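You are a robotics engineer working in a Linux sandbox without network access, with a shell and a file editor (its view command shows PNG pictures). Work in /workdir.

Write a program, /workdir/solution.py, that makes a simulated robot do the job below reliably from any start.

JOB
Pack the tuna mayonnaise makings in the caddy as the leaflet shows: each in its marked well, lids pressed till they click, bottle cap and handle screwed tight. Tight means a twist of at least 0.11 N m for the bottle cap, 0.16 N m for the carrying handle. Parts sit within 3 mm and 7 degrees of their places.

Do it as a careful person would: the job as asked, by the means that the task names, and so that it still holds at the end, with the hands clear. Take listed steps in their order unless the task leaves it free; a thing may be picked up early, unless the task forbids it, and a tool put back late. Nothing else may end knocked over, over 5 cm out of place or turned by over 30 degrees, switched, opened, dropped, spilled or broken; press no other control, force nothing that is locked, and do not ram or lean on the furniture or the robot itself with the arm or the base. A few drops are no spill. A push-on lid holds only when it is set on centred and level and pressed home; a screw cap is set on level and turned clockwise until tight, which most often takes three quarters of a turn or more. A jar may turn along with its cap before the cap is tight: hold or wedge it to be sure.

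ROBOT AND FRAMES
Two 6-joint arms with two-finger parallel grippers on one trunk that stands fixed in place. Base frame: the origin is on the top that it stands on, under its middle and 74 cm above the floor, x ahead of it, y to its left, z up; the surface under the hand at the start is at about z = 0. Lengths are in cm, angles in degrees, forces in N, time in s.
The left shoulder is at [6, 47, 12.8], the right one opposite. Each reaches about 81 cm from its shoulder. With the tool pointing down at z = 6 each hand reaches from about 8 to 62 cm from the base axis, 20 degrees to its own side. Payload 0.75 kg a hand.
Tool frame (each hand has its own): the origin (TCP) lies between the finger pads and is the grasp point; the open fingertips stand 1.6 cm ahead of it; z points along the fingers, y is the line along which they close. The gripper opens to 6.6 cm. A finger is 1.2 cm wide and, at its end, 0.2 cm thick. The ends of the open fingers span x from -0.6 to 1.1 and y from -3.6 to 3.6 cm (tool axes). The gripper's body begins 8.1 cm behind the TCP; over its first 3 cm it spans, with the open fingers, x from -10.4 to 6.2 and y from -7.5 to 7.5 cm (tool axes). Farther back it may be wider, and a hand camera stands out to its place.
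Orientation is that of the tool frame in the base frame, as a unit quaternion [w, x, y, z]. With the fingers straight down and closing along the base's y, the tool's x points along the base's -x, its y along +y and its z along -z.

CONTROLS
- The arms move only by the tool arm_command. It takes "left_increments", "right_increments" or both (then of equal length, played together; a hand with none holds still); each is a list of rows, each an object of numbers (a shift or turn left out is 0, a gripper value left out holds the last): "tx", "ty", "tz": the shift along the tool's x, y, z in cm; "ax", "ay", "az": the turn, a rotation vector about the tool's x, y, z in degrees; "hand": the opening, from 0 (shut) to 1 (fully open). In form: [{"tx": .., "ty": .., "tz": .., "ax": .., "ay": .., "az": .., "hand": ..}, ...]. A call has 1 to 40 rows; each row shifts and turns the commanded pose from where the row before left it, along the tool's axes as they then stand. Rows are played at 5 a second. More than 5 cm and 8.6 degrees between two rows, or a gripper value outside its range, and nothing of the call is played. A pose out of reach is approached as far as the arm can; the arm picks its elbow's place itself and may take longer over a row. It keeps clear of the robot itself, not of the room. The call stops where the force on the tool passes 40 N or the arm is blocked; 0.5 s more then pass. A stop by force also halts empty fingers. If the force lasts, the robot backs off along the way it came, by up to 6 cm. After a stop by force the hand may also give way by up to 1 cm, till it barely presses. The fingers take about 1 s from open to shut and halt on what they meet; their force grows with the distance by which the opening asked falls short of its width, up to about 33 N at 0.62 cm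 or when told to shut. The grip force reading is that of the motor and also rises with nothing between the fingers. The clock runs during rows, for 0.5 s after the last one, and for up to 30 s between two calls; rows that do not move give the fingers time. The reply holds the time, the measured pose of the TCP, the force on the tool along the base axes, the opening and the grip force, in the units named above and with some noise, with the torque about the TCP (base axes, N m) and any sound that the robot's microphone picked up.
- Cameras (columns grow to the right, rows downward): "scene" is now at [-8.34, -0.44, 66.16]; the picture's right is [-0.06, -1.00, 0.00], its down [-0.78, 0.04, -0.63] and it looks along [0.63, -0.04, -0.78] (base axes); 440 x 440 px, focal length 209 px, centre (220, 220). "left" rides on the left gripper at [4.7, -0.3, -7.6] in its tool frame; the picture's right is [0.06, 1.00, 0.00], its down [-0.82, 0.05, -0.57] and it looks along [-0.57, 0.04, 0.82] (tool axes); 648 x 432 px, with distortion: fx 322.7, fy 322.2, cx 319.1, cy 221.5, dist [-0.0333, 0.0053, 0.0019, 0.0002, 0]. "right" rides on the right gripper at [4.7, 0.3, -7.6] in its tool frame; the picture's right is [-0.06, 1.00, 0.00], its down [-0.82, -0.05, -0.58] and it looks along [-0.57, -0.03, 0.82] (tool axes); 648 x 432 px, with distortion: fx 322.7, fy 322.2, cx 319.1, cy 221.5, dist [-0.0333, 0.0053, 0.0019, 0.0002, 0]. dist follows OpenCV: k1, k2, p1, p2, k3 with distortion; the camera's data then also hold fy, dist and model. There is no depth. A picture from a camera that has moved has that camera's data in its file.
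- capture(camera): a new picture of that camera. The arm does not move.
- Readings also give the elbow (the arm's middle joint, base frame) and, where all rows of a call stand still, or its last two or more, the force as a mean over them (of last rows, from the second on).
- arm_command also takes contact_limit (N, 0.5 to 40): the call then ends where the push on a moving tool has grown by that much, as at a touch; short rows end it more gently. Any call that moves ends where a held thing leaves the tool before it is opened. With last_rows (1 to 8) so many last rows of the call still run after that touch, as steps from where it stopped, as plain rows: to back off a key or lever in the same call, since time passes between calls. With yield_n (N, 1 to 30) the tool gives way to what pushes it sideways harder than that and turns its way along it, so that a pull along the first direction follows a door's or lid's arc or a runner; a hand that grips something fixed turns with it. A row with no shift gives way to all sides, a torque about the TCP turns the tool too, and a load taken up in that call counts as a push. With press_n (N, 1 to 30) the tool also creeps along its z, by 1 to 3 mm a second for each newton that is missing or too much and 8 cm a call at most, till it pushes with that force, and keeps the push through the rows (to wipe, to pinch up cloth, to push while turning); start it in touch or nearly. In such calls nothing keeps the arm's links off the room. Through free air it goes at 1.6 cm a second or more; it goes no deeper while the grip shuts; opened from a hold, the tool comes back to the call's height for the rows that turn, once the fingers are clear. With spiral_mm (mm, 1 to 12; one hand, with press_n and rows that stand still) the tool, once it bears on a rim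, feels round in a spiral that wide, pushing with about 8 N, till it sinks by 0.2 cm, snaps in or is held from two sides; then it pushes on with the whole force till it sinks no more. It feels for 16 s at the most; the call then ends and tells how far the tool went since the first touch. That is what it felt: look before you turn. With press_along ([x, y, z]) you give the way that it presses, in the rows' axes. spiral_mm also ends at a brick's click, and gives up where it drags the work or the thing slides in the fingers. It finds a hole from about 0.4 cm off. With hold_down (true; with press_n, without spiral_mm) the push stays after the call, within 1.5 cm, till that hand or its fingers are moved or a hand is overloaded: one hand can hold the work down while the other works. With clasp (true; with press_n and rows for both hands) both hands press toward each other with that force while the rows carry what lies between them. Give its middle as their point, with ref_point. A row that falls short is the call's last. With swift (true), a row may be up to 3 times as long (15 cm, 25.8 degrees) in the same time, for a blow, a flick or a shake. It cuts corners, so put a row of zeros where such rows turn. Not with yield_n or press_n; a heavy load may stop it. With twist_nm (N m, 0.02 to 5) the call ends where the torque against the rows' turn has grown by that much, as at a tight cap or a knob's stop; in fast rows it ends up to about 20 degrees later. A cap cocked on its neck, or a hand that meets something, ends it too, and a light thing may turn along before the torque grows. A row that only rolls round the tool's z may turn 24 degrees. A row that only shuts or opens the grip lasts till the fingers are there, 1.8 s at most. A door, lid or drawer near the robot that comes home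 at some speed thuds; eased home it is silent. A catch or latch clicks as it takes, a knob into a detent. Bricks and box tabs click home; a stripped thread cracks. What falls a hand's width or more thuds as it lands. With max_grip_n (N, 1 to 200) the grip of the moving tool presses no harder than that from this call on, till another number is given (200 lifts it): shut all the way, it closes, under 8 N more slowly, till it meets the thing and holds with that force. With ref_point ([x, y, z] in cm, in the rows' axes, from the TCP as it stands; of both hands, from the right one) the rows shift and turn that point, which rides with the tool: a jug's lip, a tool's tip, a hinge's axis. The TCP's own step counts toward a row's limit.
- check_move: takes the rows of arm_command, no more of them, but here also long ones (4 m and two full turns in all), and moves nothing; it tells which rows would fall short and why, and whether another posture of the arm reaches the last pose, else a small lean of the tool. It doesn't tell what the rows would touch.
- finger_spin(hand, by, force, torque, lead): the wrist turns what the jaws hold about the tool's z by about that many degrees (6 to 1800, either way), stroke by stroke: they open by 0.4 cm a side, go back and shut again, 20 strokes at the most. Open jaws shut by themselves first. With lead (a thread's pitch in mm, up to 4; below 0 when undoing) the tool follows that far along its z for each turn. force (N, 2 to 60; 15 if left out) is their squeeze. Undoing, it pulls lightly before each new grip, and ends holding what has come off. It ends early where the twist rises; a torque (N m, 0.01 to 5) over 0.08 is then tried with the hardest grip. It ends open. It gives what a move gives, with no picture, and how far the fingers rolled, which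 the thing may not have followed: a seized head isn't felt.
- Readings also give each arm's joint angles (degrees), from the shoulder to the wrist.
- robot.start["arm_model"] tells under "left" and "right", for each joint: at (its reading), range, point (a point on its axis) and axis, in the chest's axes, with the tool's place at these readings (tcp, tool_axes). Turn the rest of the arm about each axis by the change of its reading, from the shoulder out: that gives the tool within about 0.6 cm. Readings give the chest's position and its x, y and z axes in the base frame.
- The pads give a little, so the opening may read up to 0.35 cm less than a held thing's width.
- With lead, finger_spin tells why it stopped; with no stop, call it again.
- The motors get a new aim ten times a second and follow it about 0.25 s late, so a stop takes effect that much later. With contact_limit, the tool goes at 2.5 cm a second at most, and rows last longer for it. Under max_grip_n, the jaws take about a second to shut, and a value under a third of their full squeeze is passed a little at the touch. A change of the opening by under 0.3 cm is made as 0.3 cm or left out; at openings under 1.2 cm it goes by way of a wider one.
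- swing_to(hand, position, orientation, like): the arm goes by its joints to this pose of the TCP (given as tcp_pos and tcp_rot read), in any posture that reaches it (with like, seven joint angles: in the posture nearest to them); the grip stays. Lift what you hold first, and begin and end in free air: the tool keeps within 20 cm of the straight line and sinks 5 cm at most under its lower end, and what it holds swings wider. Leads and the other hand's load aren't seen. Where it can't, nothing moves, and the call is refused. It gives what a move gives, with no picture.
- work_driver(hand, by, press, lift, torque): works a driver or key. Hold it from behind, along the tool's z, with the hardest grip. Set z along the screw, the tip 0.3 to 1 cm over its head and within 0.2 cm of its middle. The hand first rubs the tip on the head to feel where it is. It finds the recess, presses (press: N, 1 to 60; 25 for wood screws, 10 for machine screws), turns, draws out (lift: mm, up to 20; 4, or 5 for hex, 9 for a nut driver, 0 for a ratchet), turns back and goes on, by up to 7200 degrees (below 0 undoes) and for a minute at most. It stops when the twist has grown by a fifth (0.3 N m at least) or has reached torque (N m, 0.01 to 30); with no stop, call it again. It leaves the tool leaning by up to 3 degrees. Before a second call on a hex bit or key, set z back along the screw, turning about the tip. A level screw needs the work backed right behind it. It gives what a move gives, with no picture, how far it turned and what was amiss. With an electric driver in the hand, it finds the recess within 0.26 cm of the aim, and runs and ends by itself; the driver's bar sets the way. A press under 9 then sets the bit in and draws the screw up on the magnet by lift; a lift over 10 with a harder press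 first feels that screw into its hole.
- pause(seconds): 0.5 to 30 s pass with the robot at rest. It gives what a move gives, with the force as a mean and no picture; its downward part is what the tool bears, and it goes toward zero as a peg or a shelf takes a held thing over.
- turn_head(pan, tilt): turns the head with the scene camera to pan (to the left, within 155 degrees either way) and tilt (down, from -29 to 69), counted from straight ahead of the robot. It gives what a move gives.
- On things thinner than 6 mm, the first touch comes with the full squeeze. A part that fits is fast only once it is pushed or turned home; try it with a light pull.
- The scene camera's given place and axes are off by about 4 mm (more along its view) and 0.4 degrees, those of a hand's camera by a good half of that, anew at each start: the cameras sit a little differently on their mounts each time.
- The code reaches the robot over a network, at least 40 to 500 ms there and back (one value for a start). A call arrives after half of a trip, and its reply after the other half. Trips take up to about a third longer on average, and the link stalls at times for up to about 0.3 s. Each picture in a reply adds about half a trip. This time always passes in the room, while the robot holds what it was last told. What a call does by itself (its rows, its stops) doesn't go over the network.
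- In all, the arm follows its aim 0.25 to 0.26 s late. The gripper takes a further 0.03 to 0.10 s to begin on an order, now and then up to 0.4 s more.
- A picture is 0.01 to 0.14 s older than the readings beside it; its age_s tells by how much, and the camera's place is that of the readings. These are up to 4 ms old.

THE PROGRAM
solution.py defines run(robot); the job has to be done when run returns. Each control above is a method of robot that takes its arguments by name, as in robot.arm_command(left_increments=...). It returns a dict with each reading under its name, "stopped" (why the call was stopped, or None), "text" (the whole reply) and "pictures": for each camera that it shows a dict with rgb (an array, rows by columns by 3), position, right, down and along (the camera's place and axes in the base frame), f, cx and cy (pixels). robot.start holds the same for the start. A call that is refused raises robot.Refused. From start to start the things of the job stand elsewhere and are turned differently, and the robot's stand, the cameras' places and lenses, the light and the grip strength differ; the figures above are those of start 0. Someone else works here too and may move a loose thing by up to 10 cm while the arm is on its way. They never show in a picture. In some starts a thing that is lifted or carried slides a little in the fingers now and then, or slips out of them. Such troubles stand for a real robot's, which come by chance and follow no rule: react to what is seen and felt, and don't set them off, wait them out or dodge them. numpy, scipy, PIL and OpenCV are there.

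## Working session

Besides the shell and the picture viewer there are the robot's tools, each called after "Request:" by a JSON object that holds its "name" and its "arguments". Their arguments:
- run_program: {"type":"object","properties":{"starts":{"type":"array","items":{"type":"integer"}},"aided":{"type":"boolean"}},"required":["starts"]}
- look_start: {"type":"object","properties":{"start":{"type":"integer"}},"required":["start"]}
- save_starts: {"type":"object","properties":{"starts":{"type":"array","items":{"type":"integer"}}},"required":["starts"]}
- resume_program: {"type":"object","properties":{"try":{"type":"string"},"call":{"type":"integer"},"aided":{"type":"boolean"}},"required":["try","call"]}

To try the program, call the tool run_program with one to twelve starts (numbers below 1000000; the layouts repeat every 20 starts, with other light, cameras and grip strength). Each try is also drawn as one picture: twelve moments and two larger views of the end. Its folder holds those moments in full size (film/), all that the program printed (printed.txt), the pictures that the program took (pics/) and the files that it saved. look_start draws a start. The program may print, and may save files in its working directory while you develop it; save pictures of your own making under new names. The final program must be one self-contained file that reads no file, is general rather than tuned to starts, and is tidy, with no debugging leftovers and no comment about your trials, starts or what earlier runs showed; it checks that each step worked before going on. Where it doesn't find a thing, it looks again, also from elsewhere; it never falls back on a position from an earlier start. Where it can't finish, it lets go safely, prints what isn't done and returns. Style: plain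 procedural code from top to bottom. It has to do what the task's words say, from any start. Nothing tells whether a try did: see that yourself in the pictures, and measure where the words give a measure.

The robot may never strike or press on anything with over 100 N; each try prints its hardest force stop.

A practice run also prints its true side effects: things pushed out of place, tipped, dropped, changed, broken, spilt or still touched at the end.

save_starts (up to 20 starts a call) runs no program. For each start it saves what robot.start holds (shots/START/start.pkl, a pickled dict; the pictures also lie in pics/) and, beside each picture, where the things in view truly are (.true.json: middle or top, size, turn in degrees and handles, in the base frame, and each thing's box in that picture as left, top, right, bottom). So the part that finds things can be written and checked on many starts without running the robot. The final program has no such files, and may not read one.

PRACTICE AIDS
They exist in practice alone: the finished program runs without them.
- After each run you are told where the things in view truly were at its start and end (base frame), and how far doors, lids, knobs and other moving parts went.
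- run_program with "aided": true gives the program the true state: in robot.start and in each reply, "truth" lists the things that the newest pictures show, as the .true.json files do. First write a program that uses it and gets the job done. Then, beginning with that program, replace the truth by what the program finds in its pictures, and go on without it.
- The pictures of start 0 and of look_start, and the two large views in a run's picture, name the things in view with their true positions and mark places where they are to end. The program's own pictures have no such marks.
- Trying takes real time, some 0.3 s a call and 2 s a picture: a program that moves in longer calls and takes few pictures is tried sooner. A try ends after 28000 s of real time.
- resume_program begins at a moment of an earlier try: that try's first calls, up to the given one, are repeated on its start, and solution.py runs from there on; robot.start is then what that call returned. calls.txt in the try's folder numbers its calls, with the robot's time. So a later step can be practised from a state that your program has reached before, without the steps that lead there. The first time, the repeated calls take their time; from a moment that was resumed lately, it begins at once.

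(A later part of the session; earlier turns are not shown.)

```bash
cd /workdir && wc -l src/*.py dev/*.py && cat src/80_fitting.py
```

```text
   103 src/10_head.py
    96 src/20_geometry.py
   119 src/30_motion.py
    71 src/40_pictures.py
   133 src/45_world.py
   127 src/50_edges.py
   106 src/52_parts.py
    93 src/55_travel.py
    93 src/60_calibrate.py
   155 src/65_seek.py
    89 src/70_plan.py
    95 src/72_look.py
   202 src/75_handle.py
   198 src/80_fitting.py
    84 src/90_run.py
    35 dev/aid.py
    34 dev/exp.py
    23 dev/flip.py
    74 dev/log.py
    14 dev/peck.py
     4 dev/restore.py
    40 dev/servo1.py
    41 dev/servo2.py
    41 dev/servo3.py
    21 dev/t1.py
    26 dev/t2.py
    61 dev/t3.py
    46 dev/t4.py
    26 dev/t5.py
    27 dev/t6.py
    39 dev/t7.py
    31 dev/t8.py
     9 dev/t9.py
    18 dev/trace.py
  2374 total
# ---------------------------------------------------------------- fitting the parts

def bring(hand, goal, mouth):
    """Carries the held part over its seat, whose mouth lies that far above it, and measures both afresh."""
    arm = ARMS[hand]
    tool = grasp_pose(hand, arm['held'], arm['grip'], *goal)
    seat = tool @ arm['grip']
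    park(other(hand))
    travel(hand, raised(hand, tool, mouth + 4.5))
    view = check_grip(hand)
    seat = resight_caddy(view) @ seat
    if 'bottle' in goal[1]:
        before = pose_of('bottle')
        set_pose('bottle', fit_part('bottle', [view], before, (0.2, 0.2, 0, 0, 0, 2))['pose'], packed=True)
        seat = shift(*(pose_of('bottle') - before)[:3, 3]) @ seat
    return seat


def height_over(hand, seat):
    return pose_of(ARMS[hand]['held'])[2, 3] - seat[2, 3]


def lower(hand, seat, height):
    """Lowers the held part in short steps that undo its drift; tells if it gets below this height over its seat."""
    for _ in range(int((height_over(hand, seat) - height + 1.1) / 0.3)):
        miss = pose_of(ARMS[hand]['held'])[:3, 3] - seat[:3, 3]
        if miss[2] > height:
            move(hand, shift(-miss[0], -miss[1], -0.3) @ tool_pose(hand))
    return height_over(hand, seat) < height


def insert(hand, seat, mouth, tries):
    """Feeds the held part through the mouth, lifting it again where it lands on the rim; tells if it is in."""
    arm = ARMS[hand]
    for attempt in range(tries):
        aim = shift(*(0.1 * (attempt > 1) * turn('z', 135 * attempt)[:2, 0])) @ seat
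        move(hand, shift(z=mouth + 0.9) @ aim @ inv(arm['grip']), 1.0)
        check_grip(hand)
        if not fits_grip(hand, (seat, tuple(THINGS) + ('stud',))):
            raise Setback(f'the {arm["held"]} has turned in the fingers')
        settle(hand, shift(z=mouth + 0.8) @ aim @ inv(arm['grip']), 0.15, arm['grip'][:3, 3])
        if lower(hand, aim, mouth - 0.45):
            return True
    return False


def inspect(hand, name, seat):
    """Looks at a part that was put on its seat; tells how far beside and above that it is, and how tilted."""
    view = photograph(hand)
    seat = resight_caddy(view) @ seat
    about = shift(*middle_of(THINGS[name]['kind'], seat))
    askew = [about @ turn('z', way) @ shift(0.5, 0, 0.6) @ turn('y', 20) @ turn('z', -way) @ inv(about) @ seat
             for way in range(0, 360, 45)]
    spread = (0.35, 0.35, 0.15, 2.0, 2.0, 5.0 * (name == 'bottle'))
    result = confirm(name, view, seat, askew + [shift(z=0.6) @ seat, pose_of(name)], spread, about)
    if result['share'] < 0.3:
        lose(name)
        raise Setback(f'the {name} is not where it was put')
    set_pose(name, result['pose'], THINGS[name]['packed'])
    miss = inv(seat) @ result['pose']
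    return np.hypot(miss[0, 3], miss[1, 3]), miss[2, 3], tilt(miss)


def pack_in_well(name):
    """Stands a pot or the bottle in its well."""
    well = shift(*WELLS.get(name, BOTTLE_WELL), -WELL_DEPTH)
    hand = fetch(name, (STATE['caddy'] @ well, ()))
    seat = bring(hand, (STATE['caddy'] @ well, ()), WELL_DEPTH)
    if insert(hand, seat, WELL_DEPTH, 2):
        move(hand, shift(z=0.2) @ seat @ inv(ARMS[hand]['grip']), 0.3)
    press(hand, 3)
    if height_over(hand, seat) > 0.5:
        press(hand, 5, spiral_mm=4)
    if height_over(hand, seat) > 0.5:
        raise Setback(f'the {name} does not enter its well')
    let_go(hand)
    beside, above, lean = inspect(hand, name, seat)
    if beside > 0.5 or above > 0.4 or lean > 7:
        raise Setback(f'the {name} does not stand in its well')
    found = inv(well) @ inv(STATE['caddy']) @ pose_of(name)
    offset = np.clip(middle_of(THINGS[name]['kind'], found)[:2], -0.15, 0.15)
    set_pose(name, STATE['caddy'] @ well @ shift(*offset) @ turn('z', heading(found[:2, 0])), packed=True)


def choose_lid(goal):
    """The loose lid that is easiest to bring to this goal."""
    loose = [name for name, thing in THINGS.items() if thing['kind'] == 'lid' and not thing['packed']]
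    known = [name for name in loose if pose_of(name) is not None]
    held = [name for name in known if holder(name)]
    if held or len(known) < len(loose):
        return (held + [name for name in loose if name not in known])[0]
    return max(known, key=lambda name: comfort(carrying_plan(name, goal)))


def press_lid(hand, name, heard_before):
    """Presses on the lid's middle with shut fingers, harder each time, and tells if it has clicked."""
    def clicked():
        return any('snap' in sound or 'click' in sound for sound in STATE['sounds'][heard_before:])

    top = tool_pose(hand)
    top[:3, 3] += apply(pose_of(name), (0, 0, HEIGHT['lid'] + 0.6)) - apply(top, (PAD_X, 0, TIP_Z))
    set_opening(hand, 0)
    move(hand, top, 1.0)
    settle(hand, top, 0.15)
    for force in (10, 16, 22, 27, 30):
        press(hand, force, 10)
        if clicked():
            break
    move(hand, raised(hand, top, 5), 1.0)
    return clicked()


def close_pot(pot):
    """Sets a lid on the pot and presses it home."""
    name = choose_lid((pose_of(pot) @ shift(z=LID_SEAT), (pot,)))
    hand = fetch(name, (pose_of(pot) @ shift(z=LID_SEAT), (pot,)))
    seat = bring(hand, (pose_of(pot) @ shift(z=LID_SEAT), (pot,)), 0.7)
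    heard_before = len(STATE['sounds'])
    insert(hand, seat, 0.7, 2)
    press(hand, 5)
    if height_over(hand, seat) > 0.4:
        raise Setback(f'the {name} does not slip over the {pot} pot')
    let_go(hand)
    beside, above, lean = inspect(hand, name, seat)
    if beside > 0.5 or lean > 8:
        raise Setback(f'the {name} does not lie true on the {pot} pot')
    if not press_lid(hand, name, heard_before):
        raise Setback(f'the {name} did not click on the {pot} pot')
    set_pose(name, pose_of(name), packed=True)


def set_on_thread(name, goal):
    """Sets the cap or the handle on its thread and tells which hand has it."""
    hand = fetch(name, goal)
    seat = bring(hand, goal, 0.75)
    if not insert(hand, seat, 0.75, 4):
        raise Setback(f'the {name} does not go on its thread')
    press(hand, 5)
    set_pose(name, seat, packed=True)
    ARMS[hand]['held'] = None
    return hand


def return_to(name):
    """Puts open fingers round a part that sits on its thread and tells which hand that is."""
    choice = plan(name, grips_of(name, (0,)))
    if not choice:
        raise Setback(f'no hand can get at the {name}')
    hand = choice['hand']
    grasp = grasp_pose(hand, name, choice['grip'], pose_of(name))
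    park(other(hand))
    set_opening(hand, FULL_OPENING)
    travel(hand, raised(hand, grasp, 3))
    move(hand, grasp, 0.5)
    settle(hand, grasp)
    return hand


def screw_tight(hand, name):
    """Turns the part clockwise in strokes and tells if it has come to hold against the twist."""
    pitch, twist = THREADS[name][2:]
    grip = grips_of(name, (0,))[0][0]
    axis = shift(*pose_of(name)[:2, 3], tool_pose(hand)[2, 3]) @ pointing_down(0)
    turned, resisted = 0.0, False
    while turned < 2400:
        squeeze(hand, 200)
        if opening(hand) < width_of(name, grip) - 0.7:
            return False
        if resisted:
            angle, stopped = roll(hand, 30, 2, pitch, twist_nm=twist)
            turned += angle
            if stopped and angle < 12:
                return True
        angle, resisted = roll(hand, 150 - SIDE[hand] * read_joints(hand)[5], 8, pitch, twist_nm=twist)
        turned += max(angle, 10.0)
        set_opening(hand, open_width(name, grip))
        roll(hand, -150 - SIDE[hand] * read_joints(hand)[5], 22)
        spin = heading((inv(axis) @ tool_pose(hand))[:2, 0])
        settle(hand, axis @ shift(z=min(pitch * turned / 360, 0.6)) @ turn('z', spin), 0.1, (0, 0, 1))
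    return False


def screw_on(name, base):
    """Sets the cap on the bottle, or the handle on the stud, and screws it tight."""
    def at_height(height):
        return (pose_of(base) if base in THINGS else STATE['caddy'] @ shift(*STUD)) @ shift(z=height)

    loose, tight = THREADS[name][:2]
    hand = return_to(name) if THINGS[name]['packed'] else set_on_thread(name, (at_height(loose), (base,)))
    holds = screw_tight(hand, name)
    set_opening(hand, FULL_OPENING)
    draw_back(hand)
    beside, above, lean = inspect(hand, name, at_height(tight))
    if beside > 0.6 or lean > 7 or (above > 0.3 and not holds):
        set_pose(name, pose_of(name))
        raise Setback(f'the {name} has not taken on the {base}')
    if not holds:
        raise Setback(f'the {name} is not tight')
```

```bash
cd /workdir && cat src/70_plan.py src/75_handle.py
```

```text
# ---------------------------------------------------------------- choosing hand and grip

def width_of(name, grip):
    """How wide the part is where this grip, the part's pose in the tool frame, pinches it."""
    shape = SHAPES[THINGS[name]['kind']]
    height = apply(inv(grip), PINCH)[2]
    return 2 * next((solid for solid in shape if height < solid[4]), shape[-1])[0]


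def open_width(name, grip):
    return min(width_of(name, grip) + 1.8, FULL_OPENING)


def turns_of(name):
    """The turns about its axis that leave a part as it was."""
    return [turn('z', angle) for angle in range(0, 360, 90 if name == 'bottle' else 10)]


def grips_of(name, leans):
    """Grips that lean this far from the part's axis, each with its cost."""
    kind, grips = THINGS[name]['kind'], []
    for lean in leans:
        quarters, on_axis = round(abs(lean) / 90), name in THREADS and lean == 0
        heights = ([GRIP_HEIGHT[kind]], SIDE_GRIP_HEIGHTS.get(kind, ()), [HEIGHT[kind] - GRIP_HEIGHT[kind]])[quarters]
        for rank, height in enumerate(heights):
            pose = shift(z=height) @ pointing_down(0, lean) @ shift(*-PINCH) @ shift(PAD_X * on_axis, 0, 0.3 * (quarters == 1))
            grips.append((inv(pose), abs(abs(lean) - 90 * quarters) / 25 + 0.2 * rank))
    return grips


def passing_room(name, grip):
    """How well the right hand clears the left one if it takes over a part that this holds in this grip."""
    top = grips_of(name, [0])[0][0]
    points = apply(inv(top), hand_points(open_width(name, top)))
    left = as_world(hand_solids('left', inv(grip), width_of(name, grip)))
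    gaps = [room(apply(spin, points), left) for spin in turns_of(name)]
    return np.percentile(gaps, 70) if grip[0, 2] < -0.55 else -np.inf


def ease(hand, pose, points, worlds):
    """How comfortable a pose and the way down to it are; minus infinity if they are out of the question."""
    if pose[2, 2] > -0.7:
        return -np.inf
    joints = min(joint_room(hand, pose) - 5, joint_room(hand, shift(z=2.5) @ pose))
    if joints < 0:
        return -np.inf
    way = [raised(hand, pose, height) for height in (0, 1, 2, 3.5, 5, 7)] + [pose @ shift(z=-back) for back in (2, 4, 6)]
    swept = np.array([apply(station, points) for station in way])
    ground, beside = room(swept[0], worlds[0]), room(swept, worlds[1])
    if ground < -0.3 or beside < -0.3:
        return -np.inf
    q = inverse(hand, pose)
    return (min(joints / 12, 1) + np.interp(beside, (-0.3, 0.05, 0.5, 1.5), (-4.0, 0.4, 1.5, 2.5)) + min(ground / 0.2, 1)
            - abs(q[3]) / 60 - abs(q[5]) / 400 - max(45 - q[2], 0) / 30)


def best_pose(hand, name, grip, place, without=()):
    """The easiest tool pose that holds the part at this place, and its ease."""
    over_caddy = (np.abs(apply(inv(STATE['caddy']), place[:3, 3])[:2]) < CADDY_HALF).all()
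    ground = ('table', 'board', 'caddy') if over_caddy else ('table', 'board')
    everything = set(solids()[0])
    idle = [side for side in SIDE if side == hand or side != holder(name)]
    worlds = solids(everything - set(ground)), solids((name, *idle, *ground, *without))
    points, best = hand_points(open_width(name, grip)), (None, -np.inf)
    for spin in turns_of(name):
        pose = place @ spin @ inv(grip)
        score = ease(hand, pose, points, worlds) - 1.5 * sum(alike(pose, old) for old in STATE['shunned'])
        if score > best[1]:
            best = (pose, score)
    return best


def plan(name, grips, goals=((None, 0.0),), hands=SIDE, pose=None):
    """The best hand, grip and goal for carrying a part from where it is; None if no hand can do it.

    A goal is a place with the names of what the part is to touch there; each comes with its cost."""
    best = (-np.inf, None)
    for hand in hands:
        for grip, cost in grips:
            score = best_pose(hand, name, grip, pose_of(name) if pose is None else pose)[1] - cost
            for goal, extra in goals if score + 4.5 > best[0] else ():
                total = score - extra + (best_pose(hand, name, grip, *goal)[1] if goal else 4.5)
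                if total > best[0]:
                    best = (total, {'hand': hand, 'grip': grip, 'goal': goal, 'ease': total})
    return best[1]


def comfort(choice):
    return choice['ease'] if choice else -np.inf
# ---------------------------------------------------------------- picking up and setting down

def grasp_pose(hand, name, grip, place, without=()):
    pose = best_pose(hand, name, grip, place, without)[0]
    if pose is None:
        raise Setback(f'the {hand} hand has no room at the {name}')
    STATE['last chosen'] = [pose]
    return pose


def check_grip(hand):
    """Measures how the part sits in the fingers and returns the picture."""
    arm = ARMS[hand]
    name, view = arm['held'], photograph(hand)
    if opening(hand) < width_of(name, arm['grip']) - 0.7:
        raise Setback(f'the {name} has left the fingers')
    pose, pinch = pose_of(name), view['tool'] @ shift(*PINCH)
    slid = [pinch @ shift(z=slide) @ turn('y', lean) @ inv(pinch) @ pose for slide in (0.0, 0.7) for lean in (-14, 0, 14)]
    result = confirm(name, view, pose, slid, (0.3, 0.3, 0.3, 0.4, 2.5, 0.5), pinch)
    arm['grip'] = inv(view['tool']) @ result['pose']
    return view


def check_ends(hand):
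    """Measures the grip, and of a part that has fallen also which of its ends is which."""
    name, view = ARMS[hand]['held'], check_grip(hand)
    kind = THINGS[name]['kind']
    if kind in HOLLOWS and THINGS[name]['fallen'] and is_reversed(view, name):
        ARMS[hand]['grip'] = ARMS[hand]['grip'] @ upturned(kind)


def close_on(hand, name, grasp):
    """Brings the open fingers round the part, shuts them on it and tells how they hold it."""
    grip = inv(grasp) @ pose_of(name)
    near = grasp @ shift(z=-2.0)
    set_opening(hand, open_width(name, grip))
    move(hand, near, 1.0)
    settle(hand, near, 0.2)
    if not ARMS[other(hand)]['held']:
        before = pose_of(name)
        look_at(photograph(hand), name)
        change = middle_of(THINGS[name]['kind'], pose_of(name)) - middle_of(THINGS[name]['kind'], before)
        if np.linalg.norm(change) > 0.6:
            raise Setback(f'the {name} has shifted')
        grasp = shift(*change) @ grasp
    move(hand, grasp, 0.5)
    settle(hand, grasp, 0.12, tries=3)
    squeeze(hand, SQUEEZE)
    if abs(opening(hand) - width_of(name, grip)) > 0.6:
        raise Setback(f'the fingers did not shut on the {name} as they should')
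    grip = inv(tool_pose(hand)) @ pose_of(name)
    return shift(y=-apply(grip, [0, 0, apply(inv(grip), PINCH)[2]])[1]) @ grip


def pick(hand, name, grip):
    """Takes a close look at the part, grasps it and lifts it."""
    park(other(hand))
    set_opening(hand, FULL_OPENING)
    travel(hand, raised(hand, grasp_pose(hand, name, grip, pose_of(name)) @ shift(z=-6), 1))
    look_at(photograph(hand), name)
    grasp = grasp_pose(hand, name, grip, pose_of(name))
    ARMS[hand].update(grip=close_on(hand, name, grasp), held=name)
    THINGS[name]['fallen'] |= stance(pose_of(name)) != 'upright'
    move(hand, raised(hand, grasp, 3), 0.8)
    check_ends(hand)


def draw_back(hand):
    move(hand, within_reach(hand, tool_pose(hand) @ shift(z=-6)), 1.0)


def let_go(hand):
    """Opens the fingers and draws them back."""
    arm = ARMS[hand]
    name = arm['held']
    set_pose(name, pose_of(name))
    arm['held'] = None
    set_opening(hand, open_width(name, arm['grip']))
    draw_back(hand)


def put_down(hand, place):
    """Sets the held part down on open ground and looks where it has come to rest."""
    name, grip = ARMS[hand]['held'], ARMS[hand]['grip']
    tool = grasp_pose(hand, name, grip, place)
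    travel(hand, raised(hand, tool, 2.5))
    place = tool @ grip
    check_grip(hand)
    tool = place @ inv(ARMS[hand]['grip'])
    move(hand, shift(z=-0.1) @ tool, 0.4)
    let_go(hand)
    look_at(photograph(hand), name)


def stage_places(name):
    """The free places in front of the board where the part can rest the way up that it is."""
    kind, spots = THINGS[name]['kind'], [apply(STATE['table'], (*spot, 0)) for spot in STAGE]
    if stance(pose_of(name)) == 'lying':
        places = [lying_pose(kind, spot, direction) for spot in spots for direction in range(-150, 0, 30)]
    elif stance(pose_of(name)) == 'upturned':
        places = [shift(*spot) @ upturned(kind) for spot in spots]
    else:
        places = [shift(*spot) @ turn('z', yaw) for spot in spots for yaw in ((0, 45) if kind == 'bottle' else (0,))]
    world = solids((name, 'table', *SIDE))
    return [place for place in places if room(apply(place, skin(kind)), world) > 1.0]


def end_hand_over():
    """Parts the hands and turns the left one down again."""
    level = tool_pose('left')
    if not ARMS['left']['held']:
        move('left', level @ shift(z=-5), 1.0)
    park('right')
    swing('left', in_plane('left', apply(level, (0, 0, -8)) * (1, 1, 0) + (0, 0, 13), 0))
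    park('left')


def hand_over(name):
    """The left hand turns its load upright in front of the board and the right takes it from above."""
    left, world = ARMS['left'], solids((name, 'table', 'board', *SIDE))
    spots = [apply(STATE['table'], (*spot, 0)) for spot in STAGE[:3]]
    spot = max(spots, key=lambda place: min(room(place + (0, 0, 3), world), 7.0))
    lean = min(heading((-left['grip'][2, 2], -left['grip'][0, 2])) % 360, 110)
    level = in_plane('left', spot, lean) @ shift(*-PINCH)
    load = np.vstack([hand_points(opening('left')), apply(left['grip'], skin(THINGS[name]['kind']))])
    level = shift(z=3.0 - apply(level, load)[:, 2].min()) @ level
    travel('left', in_plane('left', spot + (0, 0, 13), 0))
    swing('left', level)
    settle('left', level, 0.3)
    if lean < 110:
        check_grip('left')
    grip = grips_of(name, [0])[0][0]
    set_opening('right', FULL_OPENING)
    travel('right', within_reach('right', grasp_pose('right', name, grip, pose_of(name)) @ shift(z=-5.5)))
    spread = (0.5, 0.5, 0.5, 2.0, 2.0, 2 * (name == 'bottle'))
    result = fit_part(name, [photograph('right')], pose_of(name), spread, (20, 10, 4, 3))
    STATE['last'] = result
    left['grip'] = inv(tool_pose('left')) @ result['pose']
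    grip = close_on('right', name, grasp_pose('right', name, grip, pose_of(name)))
    set_opening('left', FULL_OPENING)
    left['held'] = None
    ARMS['right'].update(held=name, grip=grip)
    end_hand_over()
    check_ends('right')


def set_aside(hand):
    """Puts the held part down in front of the board."""
    name = ARMS[hand]['held']
    places = [place for place in stage_places(name) if best_pose(hand, name, ARMS[hand]['grip'], place)[0] is not None]
    if not places:
        raise Setback(f'there is no free place for the {name}')
    put_down(hand, places[0])


def fits_grip(hand, goal):
    """Whether the hand can set its load at the goal as it holds it; a thread needs a straight hand."""
    name, grip = ARMS[hand]['held'], ARMS[hand]['grip']
    return (name not in THREADS or tilt(grip) > 174) and best_pose(hand, name, grip, *goal)[0] is not None


def carrying_plan(name, goal, pose=None):
    """How to take a part toward its goal; what is not upright goes by way of the left hand."""
    rests = stance(pose_of(name) if pose is None else pose)
    if rests != 'upright':
        return plan(name, grips_of(name, (90, 75, 105, 62) if rests == 'lying' else (137, 143)), hands=['left'], pose=pose)
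    return plan(name, grips_of(name, (0,) if name in THREADS else (0, 10, 20, 28, 35)), [(goal, 0.0)], pose=pose)


def staging_plan(name, goal):
    """How to move a part to a place from where a hand can carry it to its goal."""
    leans = {'upright': (0, 10, 20, 28, 35, 44), 'lying': (90, -90, 75, -75, 105, -105, 60, -60, 120, -120),
             'upturned': (180, -170, -160, -152, -145)}[stance(pose_of(name))]
    places = [(place, 8.0 - comfort(carrying_plan(name, goal, place))) for place in stage_places(name)]
    return plan(name, grips_of(name, leans), [((place, ()), max(cost, 0.0)) for place, cost in places if cost < 3.0])


def fetch(name, goal):
    """Gets the part into a hand that can set it at the goal, and tells which hand that is."""
    for _ in range(4):
        hand = holder(name)
        if hand and tilt(pose_of(name)) > 45:
            if hand == 'left' and ARMS[hand]['grip'][0, 2] < -0.55:
                hand_over(name)
            else:
                set_aside(hand)
            hand = holder(name)
        if hand and fits_grip(hand, goal):
            return hand
        if hand:
            set_aside(hand)
        if pose_of(name) is None:
            search(name)
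        direct = carrying_plan(name, goal)
        staged = staging_plan(name, goal) if comfort(direct) < 5.5 else None
        choice = staged if comfort(staged) > comfort(direct) + 1 else direct
        if not choice:
            raise Setback(f'no hand can get at the {name}')
        pick(choice['hand'], name, choice['grip'])
        if choice is staged:
            put_down(choice['hand'], choice['goal'][0])
    raise Setback(f'the {name} could not be taken in a useful grip')
```

```bash
cd /workdir && cat src/10_head.py src/20_geometry.py src/30_motion.py src/40_pictures.py
```

```text
"""Packs the tuna mayonnaise caddy in the order of its leaflet.

The hands first calibrate themselves on the caddy's wells. Every part is then found in the hand
cameras' pictures, measured again in the grip, set in its place and checked there.
Lengths are in cm and angles in degrees. A pose is a 4 x 4 matrix; a part's frame has its origin
in the middle of its foot and its z along its axis.
"""
import cv2
import numpy as np
from scipy import ndimage
from scipy.optimize import least_squares
from scipy.spatial.transform import Rotation

# The robot.
SIDE = {'left': -1.0, 'right': 1.0}
UPPER_ARM = np.array([6.0, 0.0, 30.0])
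FOREARM = 30.0
WRIST_TO_TCP = 20.0
JOINT_LOW = np.array([-120.0, -85.0, 20.0, -100.0, -100.0, -166.0])
JOINT_HIGH = np.array([120.0, 66.0, 160.0, 100.0, 121.0, 166.0])
ELBOW_OUT = 6.5
HAND_OUT = 58.0
DEAD_BAND = np.array([0.17, 0.45, 0.27, 0.15, 0.08, 0.2])
FULL_OPENING = 6.6
PAD_X = 0.25
TIP_Z = 1.65
PINCH = np.array([PAD_X, 0.0, 1.2])
# Cuts through a finger: z, x from, x to, and y from, y to, counted from the gripping face.
FINGER = np.array([[TIP_Z, -0.3, 0.85, 0.0, 0.2], [0.0, -0.9, 1.3, 0.1, 0.95],
                   [-3.0, -2.0, 1.95, 0.3, 2.2], [-4.2, -2.4, 2.7, 0.4, 3.5],
                   [-6.5, -2.7, 2.8, 0.5, 3.6]])
# Boxes round the gripper's body: its rail, the camera, the bracket and the wrist (x from, x to,
# half width, z from, z to).
BODY = [(-3.4, 3.4, 7.5, -11.5, -7.8), (3.4, 6.2, 1.4, -10.0, -6.6), (-10.4, -3.4, 2.8, -14.0, -7.8),
        (-4.0, 4.0, 3.8, -24.0, -11.5)]

# The caddy, in a frame in the middle of its top, and the board that it stands on.
CADDY_TOP = 4.2
CADDY_HALF = np.array([9.75, 13.0])
WELLS = {'mayonnaise': (5.95, 0.0), 'olive': (5.95, 8.5), 'cucumber': (-4.25, -8.5),
         'tuna': (-4.25, 0.0), 'tomato': (-4.25, 8.5)}
WELL_RING = 3.15
WELL_DEPTH = 1.8
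BOTTLE_WELL = (5.95, -8.5)
BOTTLE_WELL_HALF = 2.5
STUD = (0.85, -4.25)
STUD_HEIGHT = 1.4
BOARD_TOP = 1.2
BOARD_MIDDLE = (4.25, 0.0)
BOARD_HALF = np.array([15.0, 40.0])
PEG = (15.45, -7.0)
PEG_TOP = 2.8
STAGE = [(-17.0, y) for y in (3, -4, 10, -11, 17)]  # places on the table in front of the board
LEAFLET_FOOT = 21.0
LEAFLET_LEAN = 35.0
LEAFLET = (3.0, 21.5, 0.0, 0.0, 33.0)

# The parts as stacks of solids: half widths in x and y, corner radius, bottom and top.
SHAPES = {'pot': [(2.37, 2.37, 2.37, 0.16, 4.73)],
          'lid': [(2.8, 2.8, 2.8, 0.0, 1.13)],
          'cap': [(1.48, 1.48, 1.48, 0.15, 1.61)],
          'bottle': [(2.07, 2.07, 0.44, 0.35, 6.06), (1.5, 1.5, 1.5, 6.06, 7.0), (0.95, 0.95, 0.95, 7.0, 8.52)],
          'handle': [(0.85, 0.85, 0.85, 0.14, 1.7), (0.83, 0.83, 0.83, 1.7, 9.8),
                     (1.2, 1.2, 1.2, 9.8, 10.7), (1.56, 1.56, 1.56, 10.7, 12.86)]}
GRIP_HEIGHT = {'pot': 3.5, 'lid': 0.7, 'cap': 0.95, 'bottle': 4.6, 'handle': 11.6}
SIDE_GRIP_HEIGHTS = {'pot': (1.2,), 'cap': (0.8,), 'bottle': (2.2, 1.4), 'handle': (7.0, 8.3, 5.5, 4.0)}
HEIGHT = {'pot': 4.8, 'lid': 1.2, 'cap': 1.7, 'bottle': 8.5, 'handle': 13.0}
LYING = {'pot': (2.4, 90.0), 'cap': (1.5, 90.0), 'bottle': (2.1, 90.0), 'handle': (1.27, 86.0)}  # middle's height and tilt
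HOLLOWS = {'pot': (1.9, True), 'cap': (1.2, False)}  # the open end's radius, and whether that is the top
SQUEEZE = 30
POT_MOUTH = 2.18
LID_WINDOW = 1.9
LID_MOUTH = 2.48
LID_SEAT = 4.1
# For what is screwed on: its foot's height when set on and when tight, its pitch, and the twist to reach.
THREADS = {'cap': (7.8, 7.2, 0.3, 0.14), 'handle': (0.7, 0.2, 0.125, 0.19)}
SHOULDER = 1.78
LEMON = (3.48, 1.24, 0.93)  # its height on the bottle, half width and half height

# Colours as log(red / green) and log(blue / green).
WOOD = np.array([0.2, -0.33])
WELL_TINTS = {'olive': (0.55, 0.8), 'mayonnaise': (-0.8, 0.65), 'tomato': (1.1, 0.0),
              'tuna': (0.18, -1.2), 'cucumber': (-0.85, -0.65)}
TINTS = {'olive': (0.5, 0.7), 'mayonnaise': (-0.45, 0.6), 'tomato': (1.15, -0.15), 'tuna': (0.23, -1.6),
         'cucumber': (-0.55, -0.7), 'cap': (-0.55, -0.48), 'bottle': (0.1, -1.1), 'handle': (0.33, -0.27)}
# What gives a part away from afar: the mark's height, a blur, two radii between which the colour
# steps, and the least size of that step.
MARKS = {'pot': (2.4, 1.6, 0.0, 5.5, 0.08), 'cap': (1.0, 0.5, 0.0, 2.8, 0.2), 'bottle': (3.5, 0.3, 0.0, 2.0, 0.15),
         'lid': (1.2, 0.2, 2.35, 1.1, 0.15), 'handle': (1.6, 0.4, 0.5, 2.6, 0.2)}

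# Where the left hand looks for parts, the right one likewise on its side: place, yaw and lean.
SURVEY = [((-16, 14), 0, 5), ((-2, 28), 0, 5), ((10, 28), 0, 5), ((22, 28), 0, 5), ((16, 9), -75, 10), ((17, -1), -55, 22)]
SECOND_LOOKS = [((0, 3), -50, 12), ((14, 18), -20, 5), ((3, 19), -70, 5), ((15, 36), -60, 5), ((-6, 38), 40, 5),
                ((26, 33), 30, 10), ((15, 4), 0, 15), ((-16, 2), -60, 5), ((-16, 28), 0, 5), ((8, 46), 30, 10)]
CONVINCING = 0.55

STATE = {}
ARMS = {}
THINGS = {}


class Setback(Exception):
    """A step did not work out; the caller may look again and retry."""
# ---------------------------------------------------------------- poses and kinematics

def shift(x=0.0, y=0.0, z=0.0):
    pose = np.eye(4)
    pose[:3, 3] = x, y, z
    return pose


def turn(axis, angle):
    i, j = {'x': (1, 2), 'y': (2, 0), 'z': (0, 1)}[axis]
    pose = np.eye(4)
    pose[i, i] = pose[j, j] = np.cos(np.radians(angle))
    pose[j, i] = np.sin(np.radians(angle))
    pose[i, j] = -pose[j, i]
    return pose


def motion(step):
    """The pose made of a shift and a rotation vector."""
    pose = shift(*step[:3])
    pose[:3, :3] = cv2.Rodrigues(np.radians(np.asarray(step[3:], float)))[0]
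    return pose


def step_of(pose):
    return np.r_[pose[:3, 3], Rotation.from_matrix(pose[:3, :3]).as_rotvec(degrees=True)]


def inv(pose):
    return np.linalg.inv(pose)


def apply(pose, points):
    return np.asarray(points, float) @ pose[:3, :3].T + pose[:3, 3]


def unit(vectors):
    return vectors / np.maximum(np.linalg.norm(vectors, axis=-1, keepdims=True), 1e-9)


def wrap(angle, period=360.0):
    return (angle + period / 2) % period - period / 2


def heading(vector):
    return np.degrees(np.arctan2(vector[1], vector[0]))


def tilt(pose):
    return np.degrees(np.arccos(np.clip(pose[2, 2], -1, 1)))


def alike(first, second):
    """Whether two poses lie within 2.5 cm and 30 degrees of each other."""
    return np.linalg.norm(first[:3, 3] - second[:3, 3]) < 2.5 and np.trace(first[:3, :3].T @ second[:3, :3]) > 2.73


def pointing_down(yaw, lean=0.0):
    """Tool axes with the camera facing along yaw and the fingers leaning that way."""
    return turn('z', yaw) @ turn('y', 180 - lean)


def forward(hand, q):
    side = SIDE[hand]
    return (shift(*ARMS[hand]['shoulder']) @ turn('z', side * q[0]) @ turn('y', q[1])
            @ shift(*UPPER_ARM) @ turn('y', q[2]) @ shift(z=FOREARM) @ turn('z', side * q[3])
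            @ turn('y', q[4]) @ turn('z', side * q[5]) @ shift(z=WRIST_TO_TCP))


def inverse(hand, pose):
    """Joint angles for a tool pose, elbow up and forearm unflipped; a straight arm if too far."""
    wrist = pose[:3, 3] - WRIST_TO_TCP * pose[:3, 2] - ARMS[hand]['shoulder']
    upper, span = np.linalg.norm(UPPER_ARM), np.linalg.norm(wrist)
    crook = heading(UPPER_ARM[::-2])
    slope = heading((wrist[2], np.hypot(wrist[0], wrist[1])))
    near, far = np.degrees(np.arccos(np.clip(
        [(upper ** 2 + span ** 2 - FOREARM ** 2) / (2 * upper * span),
         (FOREARM ** 2 + span ** 2 - upper ** 2) / (2 * FOREARM * span)], -1, 1)))
    rest = (turn('z', heading(wrist)) @ turn('y', slope + far)).T[:3, :3] @ pose[:3, :3]
    roll, pitch, spin = heading(rest[:2, 2]), tilt(rest), heading((-rest[2, 0], rest[2, 1]))
    if abs(roll) > 90:
        roll, pitch, spin = wrap(roll + 180), -pitch, wrap(spin + 180)
    side = SIDE[hand]
    return np.array([side * heading(wrist), slope - near - crook, near + far + crook,
                     side * roll, pitch, side * spin])


def elbow_room(hand, q):
    """How much farther the elbow may swing out to its side."""
    return ELBOW_OUT + SIDE[hand] * (turn('z', SIDE[hand] * q[0]) @ turn('y', q[1]) @ shift(*UPPER_ARM))[1, 3]


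def joint_room(hand, pose):
    """Degrees by which the tightest joint stays inside its range, the elbow kept from swinging out."""
    q = inverse(hand, pose) - ARMS[hand]['offsets']
    return min((q - JOINT_LOW).min(), (JOINT_HIGH - q).min(), 2 * elbow_room(hand, q))
# ---------------------------------------------------------------- moving the arms

def call(control, **arguments):
    """Uses a control of the robot and keeps its readings."""
    try:
        reply = getattr(STATE['robot'], control)(**arguments)
    except STATE['robot'].Refused as refusal:
        raise Setback(f'{control} was refused: {refusal}')
    if 'left_tcp_pos' in reply:
        STATE['reading'] = reply
    STATE['sounds'] += [line for line in reply['text'].split('\n') if line.startswith('heard')]
    return reply


def other(hand):
    return 'left' if hand == 'right' else 'right'


def read_pose(hand):
    """The tool's pose as the motors report it."""
    w, x, y, z = STATE['reading'][hand + '_tcp_rot']
    pose = shift(*STATE['reading'][hand + '_tcp_pos'])
    pose[:3, :3] = Rotation.from_quat([x, y, z, w]).as_matrix()
    return pose


def read_joints(hand):
    return np.delete(np.array(STATE['reading'][hand + '_joint angles'], float), 2)


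def corrected(hand, q, pose, offsets):
    """Where something on the hand truly is that the motors report at this pose."""
    return forward(hand, q + offsets) @ inv(forward(hand, q)) @ pose


def tool_pose(hand):
    return corrected(hand, read_joints(hand), read_pose(hand), ARMS[hand]['offsets'])


def opening(hand):
    return STATE['reading'][hand + '_gripper_width']


def line(hand, start, end, stride=3.0):
    """Poses along a straight way; the tool spins the way round that its wrist allows."""
    change = SIDE[hand] * (inverse(hand, end) - inverse(hand, start))
    spin = change[0] - change[5]
    rest = step_of(inv(turn('z', spin) @ start) @ end)[3:]
    if np.linalg.norm(step_of(inv(start) @ end)[3:]) < np.linalg.norm(rest) and abs(spin) < 90:
        spin, rest = 0.0, step_of(inv(start) @ end)[3:]
    way = end[:3, 3] - start[:3, 3]
    count = int(max(np.linalg.norm(way) / stride, (abs(spin) + np.linalg.norm(rest)) / 6.6)) + 1
    poses = []
    for part in np.arange(1, count + 1) / count:
        pose = turn('z', spin * part) @ start @ motion(np.r_[0, 0, 0, rest * part])
        pose[:3, 3] = start[:3, 3] + way * part
        poses.append(pose)
    return poses


def follow(hand, poses):
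    """Moves the tool through true poses. Each joint is led by its friction's dead band."""
    arm = ARMS[hand]
    poses = [pose for start, end in zip([tool_pose(hand)] + poses, poses) for pose in line(hand, start, end, 3.5)]
    for first in range(0, len(poses), 40):
        q = inverse(hand, tool_pose(hand)) - arm['offsets']
        lead, rows = arm['lead'], []
        aim = forward(hand, q + lead)
        for pose in poses[first:first + 40]:
            goal = inverse(hand, pose) - arm['offsets']
            share = np.minimum(np.abs(goal - q) / 0.15, 1.0) ** 2
            lead = lead + share * (np.sign(goal - q) * DEAD_BAND - lead)
            q, last, aim = goal, aim, forward(hand, goal + lead)
            rows.append(dict(zip(('tx', 'ty', 'tz', 'ax', 'ay', 'az'), step_of(inv(last) @ aim).tolist())))
        reply = call('arm_command', **{hand + '_increments': rows})
        reached = inverse(hand, tool_pose(hand)) - arm['offsets']
        arm['lead'] = np.clip(q + lead - reached, -DEAD_BAND, DEAD_BAND) * (not reply['stopped'])
        if reply['stopped']:
            raise Setback(f'the {hand} hand was {reply["stopped"]}')


def move(hand, pose, stride=3.0):
    follow(hand, line(hand, tool_pose(hand), pose, stride))


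def settle(hand, pose, within=0.1, point=(PAD_X, 0.0, 1.0), tries=12):
    """Nudges the tool until the given point on it is where it should be; its height matters least."""
    for attempt in range(tries):
        now = tool_pose(hand)
        miss = apply(now, point) - apply(pose, point)
        slack = np.clip(miss[2], -within, 2 * within)
        left = max(np.hypot(miss[0], miss[1]), 0.6 * abs(miss[2] - slack),
                   0.06 * np.linalg.norm(step_of(inv(now) @ pose)[3:]))
        if left <= within * (1 + 0.08 * attempt):
            return
        move(hand, shift(z=slack) @ pose)


def set_opening(hand, width):
    """Opens or shuts the empty fingers and waits for them."""
    call('arm_command', **{hand + '_increments': [{'hand': float(np.clip(width / FULL_OPENING, 0, 1))}] * 3})


def squeeze(hand, force):
    call('arm_command', **{hand + '_increments': [{'hand': 0.0}] * 6}, max_grip_n=force)


def press(hand, force, rows=8, **options):
    """Pushes straight down with this force."""
    down = (-tool_pose(hand)[2, :3]).tolist()
    call('arm_command', **{hand + '_increments': [{}] * rows}, press_n=force, press_along=down, **options)


def roll(hand, angle, step, pitch=0.0, **options):
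    """Turns the wrist, clockwise from above, and follows a thread; tells how far, and if it was stopped."""
    count, before = int(abs(angle) / step) + 1, read_joints(hand)[5]
    row = {'az': angle / count, 'tz': pitch * angle / 360 / count}
    reply = call('arm_command', **{hand + '_increments': [row] * count}, **options)
    return SIDE[hand] * (read_joints(hand)[5] - before), bool(reply['stopped'])
# ---------------------------------------------------------------- pictures

def make_view(picture, hand=None):
    """A picture with what the searches need: colour features, a mask and the camera's pose."""
    reported = shift(*picture['position'])
    axes = np.array([picture['right'], picture['down'], picture['along']], float).T
    reported[:3, :3] = Rotation.from_matrix(axes).as_matrix()
    image = cv2.GaussianBlur(picture['rgb'].astype(np.float32), (0, 0), 0.6)
    logs = np.log(image + 8)
    view = {'hand': hand, 'image': image, 'reported': reported, 'camera': reported,
            'colour': np.dstack([logs.mean(2), logs[..., 0] - logs[..., 1], logs[..., 2] - logs[..., 1]]),
            'focal': np.array([picture['f'], picture.get('fy', picture['f'])], float),
            'centre': np.array([picture['cx'], picture['cy']], float) - 0.5,
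            'lens': np.array(picture.get('dist', np.zeros(5)), float),
            'free': np.ones(image.shape[:2], np.float32)}
    if hand:
        view.update(joints=read_joints(hand), on_tool=inv(read_pose(hand)) @ reported, opening=opening(hand))
        place_camera(view)
    return view


def place_camera(view):
    """Puts the view's camera where the calibration says, and masks the fingers."""
    arm = ARMS[view['hand']]
    view['camera'] = corrected(view['hand'], view['joints'], view['reported'], arm['offsets']) @ motion(arm['mount'])
    view['tool'] = view['camera'] @ inv(view['on_tool'] @ motion(arm['mount']))
    hidden = np.zeros(view['free'].shape, np.uint8)
    for side in (-1, 1):
        cuts = [[(x, side * (view['opening'] / 2 + y), z) for x in (x0, x1) for y in (y0, y1)]
                for z, x0, x1, y0, y1 in FINGER]
        for near, far in zip(cuts, cuts[1:]):
            corners = project(view, apply(view['tool'], near + far))
            cv2.fillConvexPoly(hidden, cv2.convexHull(np.round(corners).astype(np.int32)), 1)
    view['free'] = 1 - cv2.dilate(hidden, np.ones((7, 7), np.uint8)).astype(np.float32)


def photograph(camera):
    picture = call('capture', camera=camera)['pictures'][camera]
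    return make_view(picture, camera if camera in SIDE else None)


def project(view, points):
    """Pixels of points in the base frame."""
    local = (np.asarray(points, float) - view['camera'][:3, 3]) @ view['camera'][:3, :3]
    depth = np.maximum(local[..., 2], 0.2)
    x, y = local[..., 0] / depth, local[..., 1] / depth
    k1, k2, p1, p2, k3 = view['lens']
    r2 = np.minimum(x * x + y * y, 3.0)
    gain = 1 + r2 * (k1 + r2 * (k2 + r2 * k3))
    bent = np.stack([x * gain + 2 * p1 * x * y + p2 * (r2 + 2 * x * x),
                     y * gain + p1 * (r2 + 2 * y * y) + 2 * p2 * x * y], -1)
    return np.clip(bent * view['focal'] + view['centre'], -5000, 5000)


def on_level(view, pixels, z):
    """The points at height z that these pixels show."""
    matrix = np.diag(np.r_[view['focal'], 1.0])
    matrix[:2, 2] = view['centre']
    flat = cv2.undistortPoints(np.asarray(pixels, float).reshape(-1, 1, 2), matrix, view['lens']).reshape(-1, 2)
    rays = np.c_[flat, np.ones(len(flat))] @ view['camera'][:3, :3].T
    eye = view['camera'][:3, 3]
    return eye + rays * ((z - eye[2]) / np.minimum(rays[:, 2], -1e-3))[:, None]


def sample(layer, pixels):
    """Values of a picture layer at pixels of any shape; zero outside the picture."""
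    flat = np.asarray(pixels, np.float32).reshape(-1, 2)
    padded = np.zeros(((len(flat) // 1000 + 1) * 1000, 2), np.float32)
    padded[:len(flat)] = flat
    values = cv2.remap(layer, padded.reshape(-1, 1000, 2), None, cv2.INTER_LINEAR)
    return values.reshape(len(padded), -1)[:len(flat)].reshape(np.shape(pixels)[:-1] + layer.shape[2:])
```

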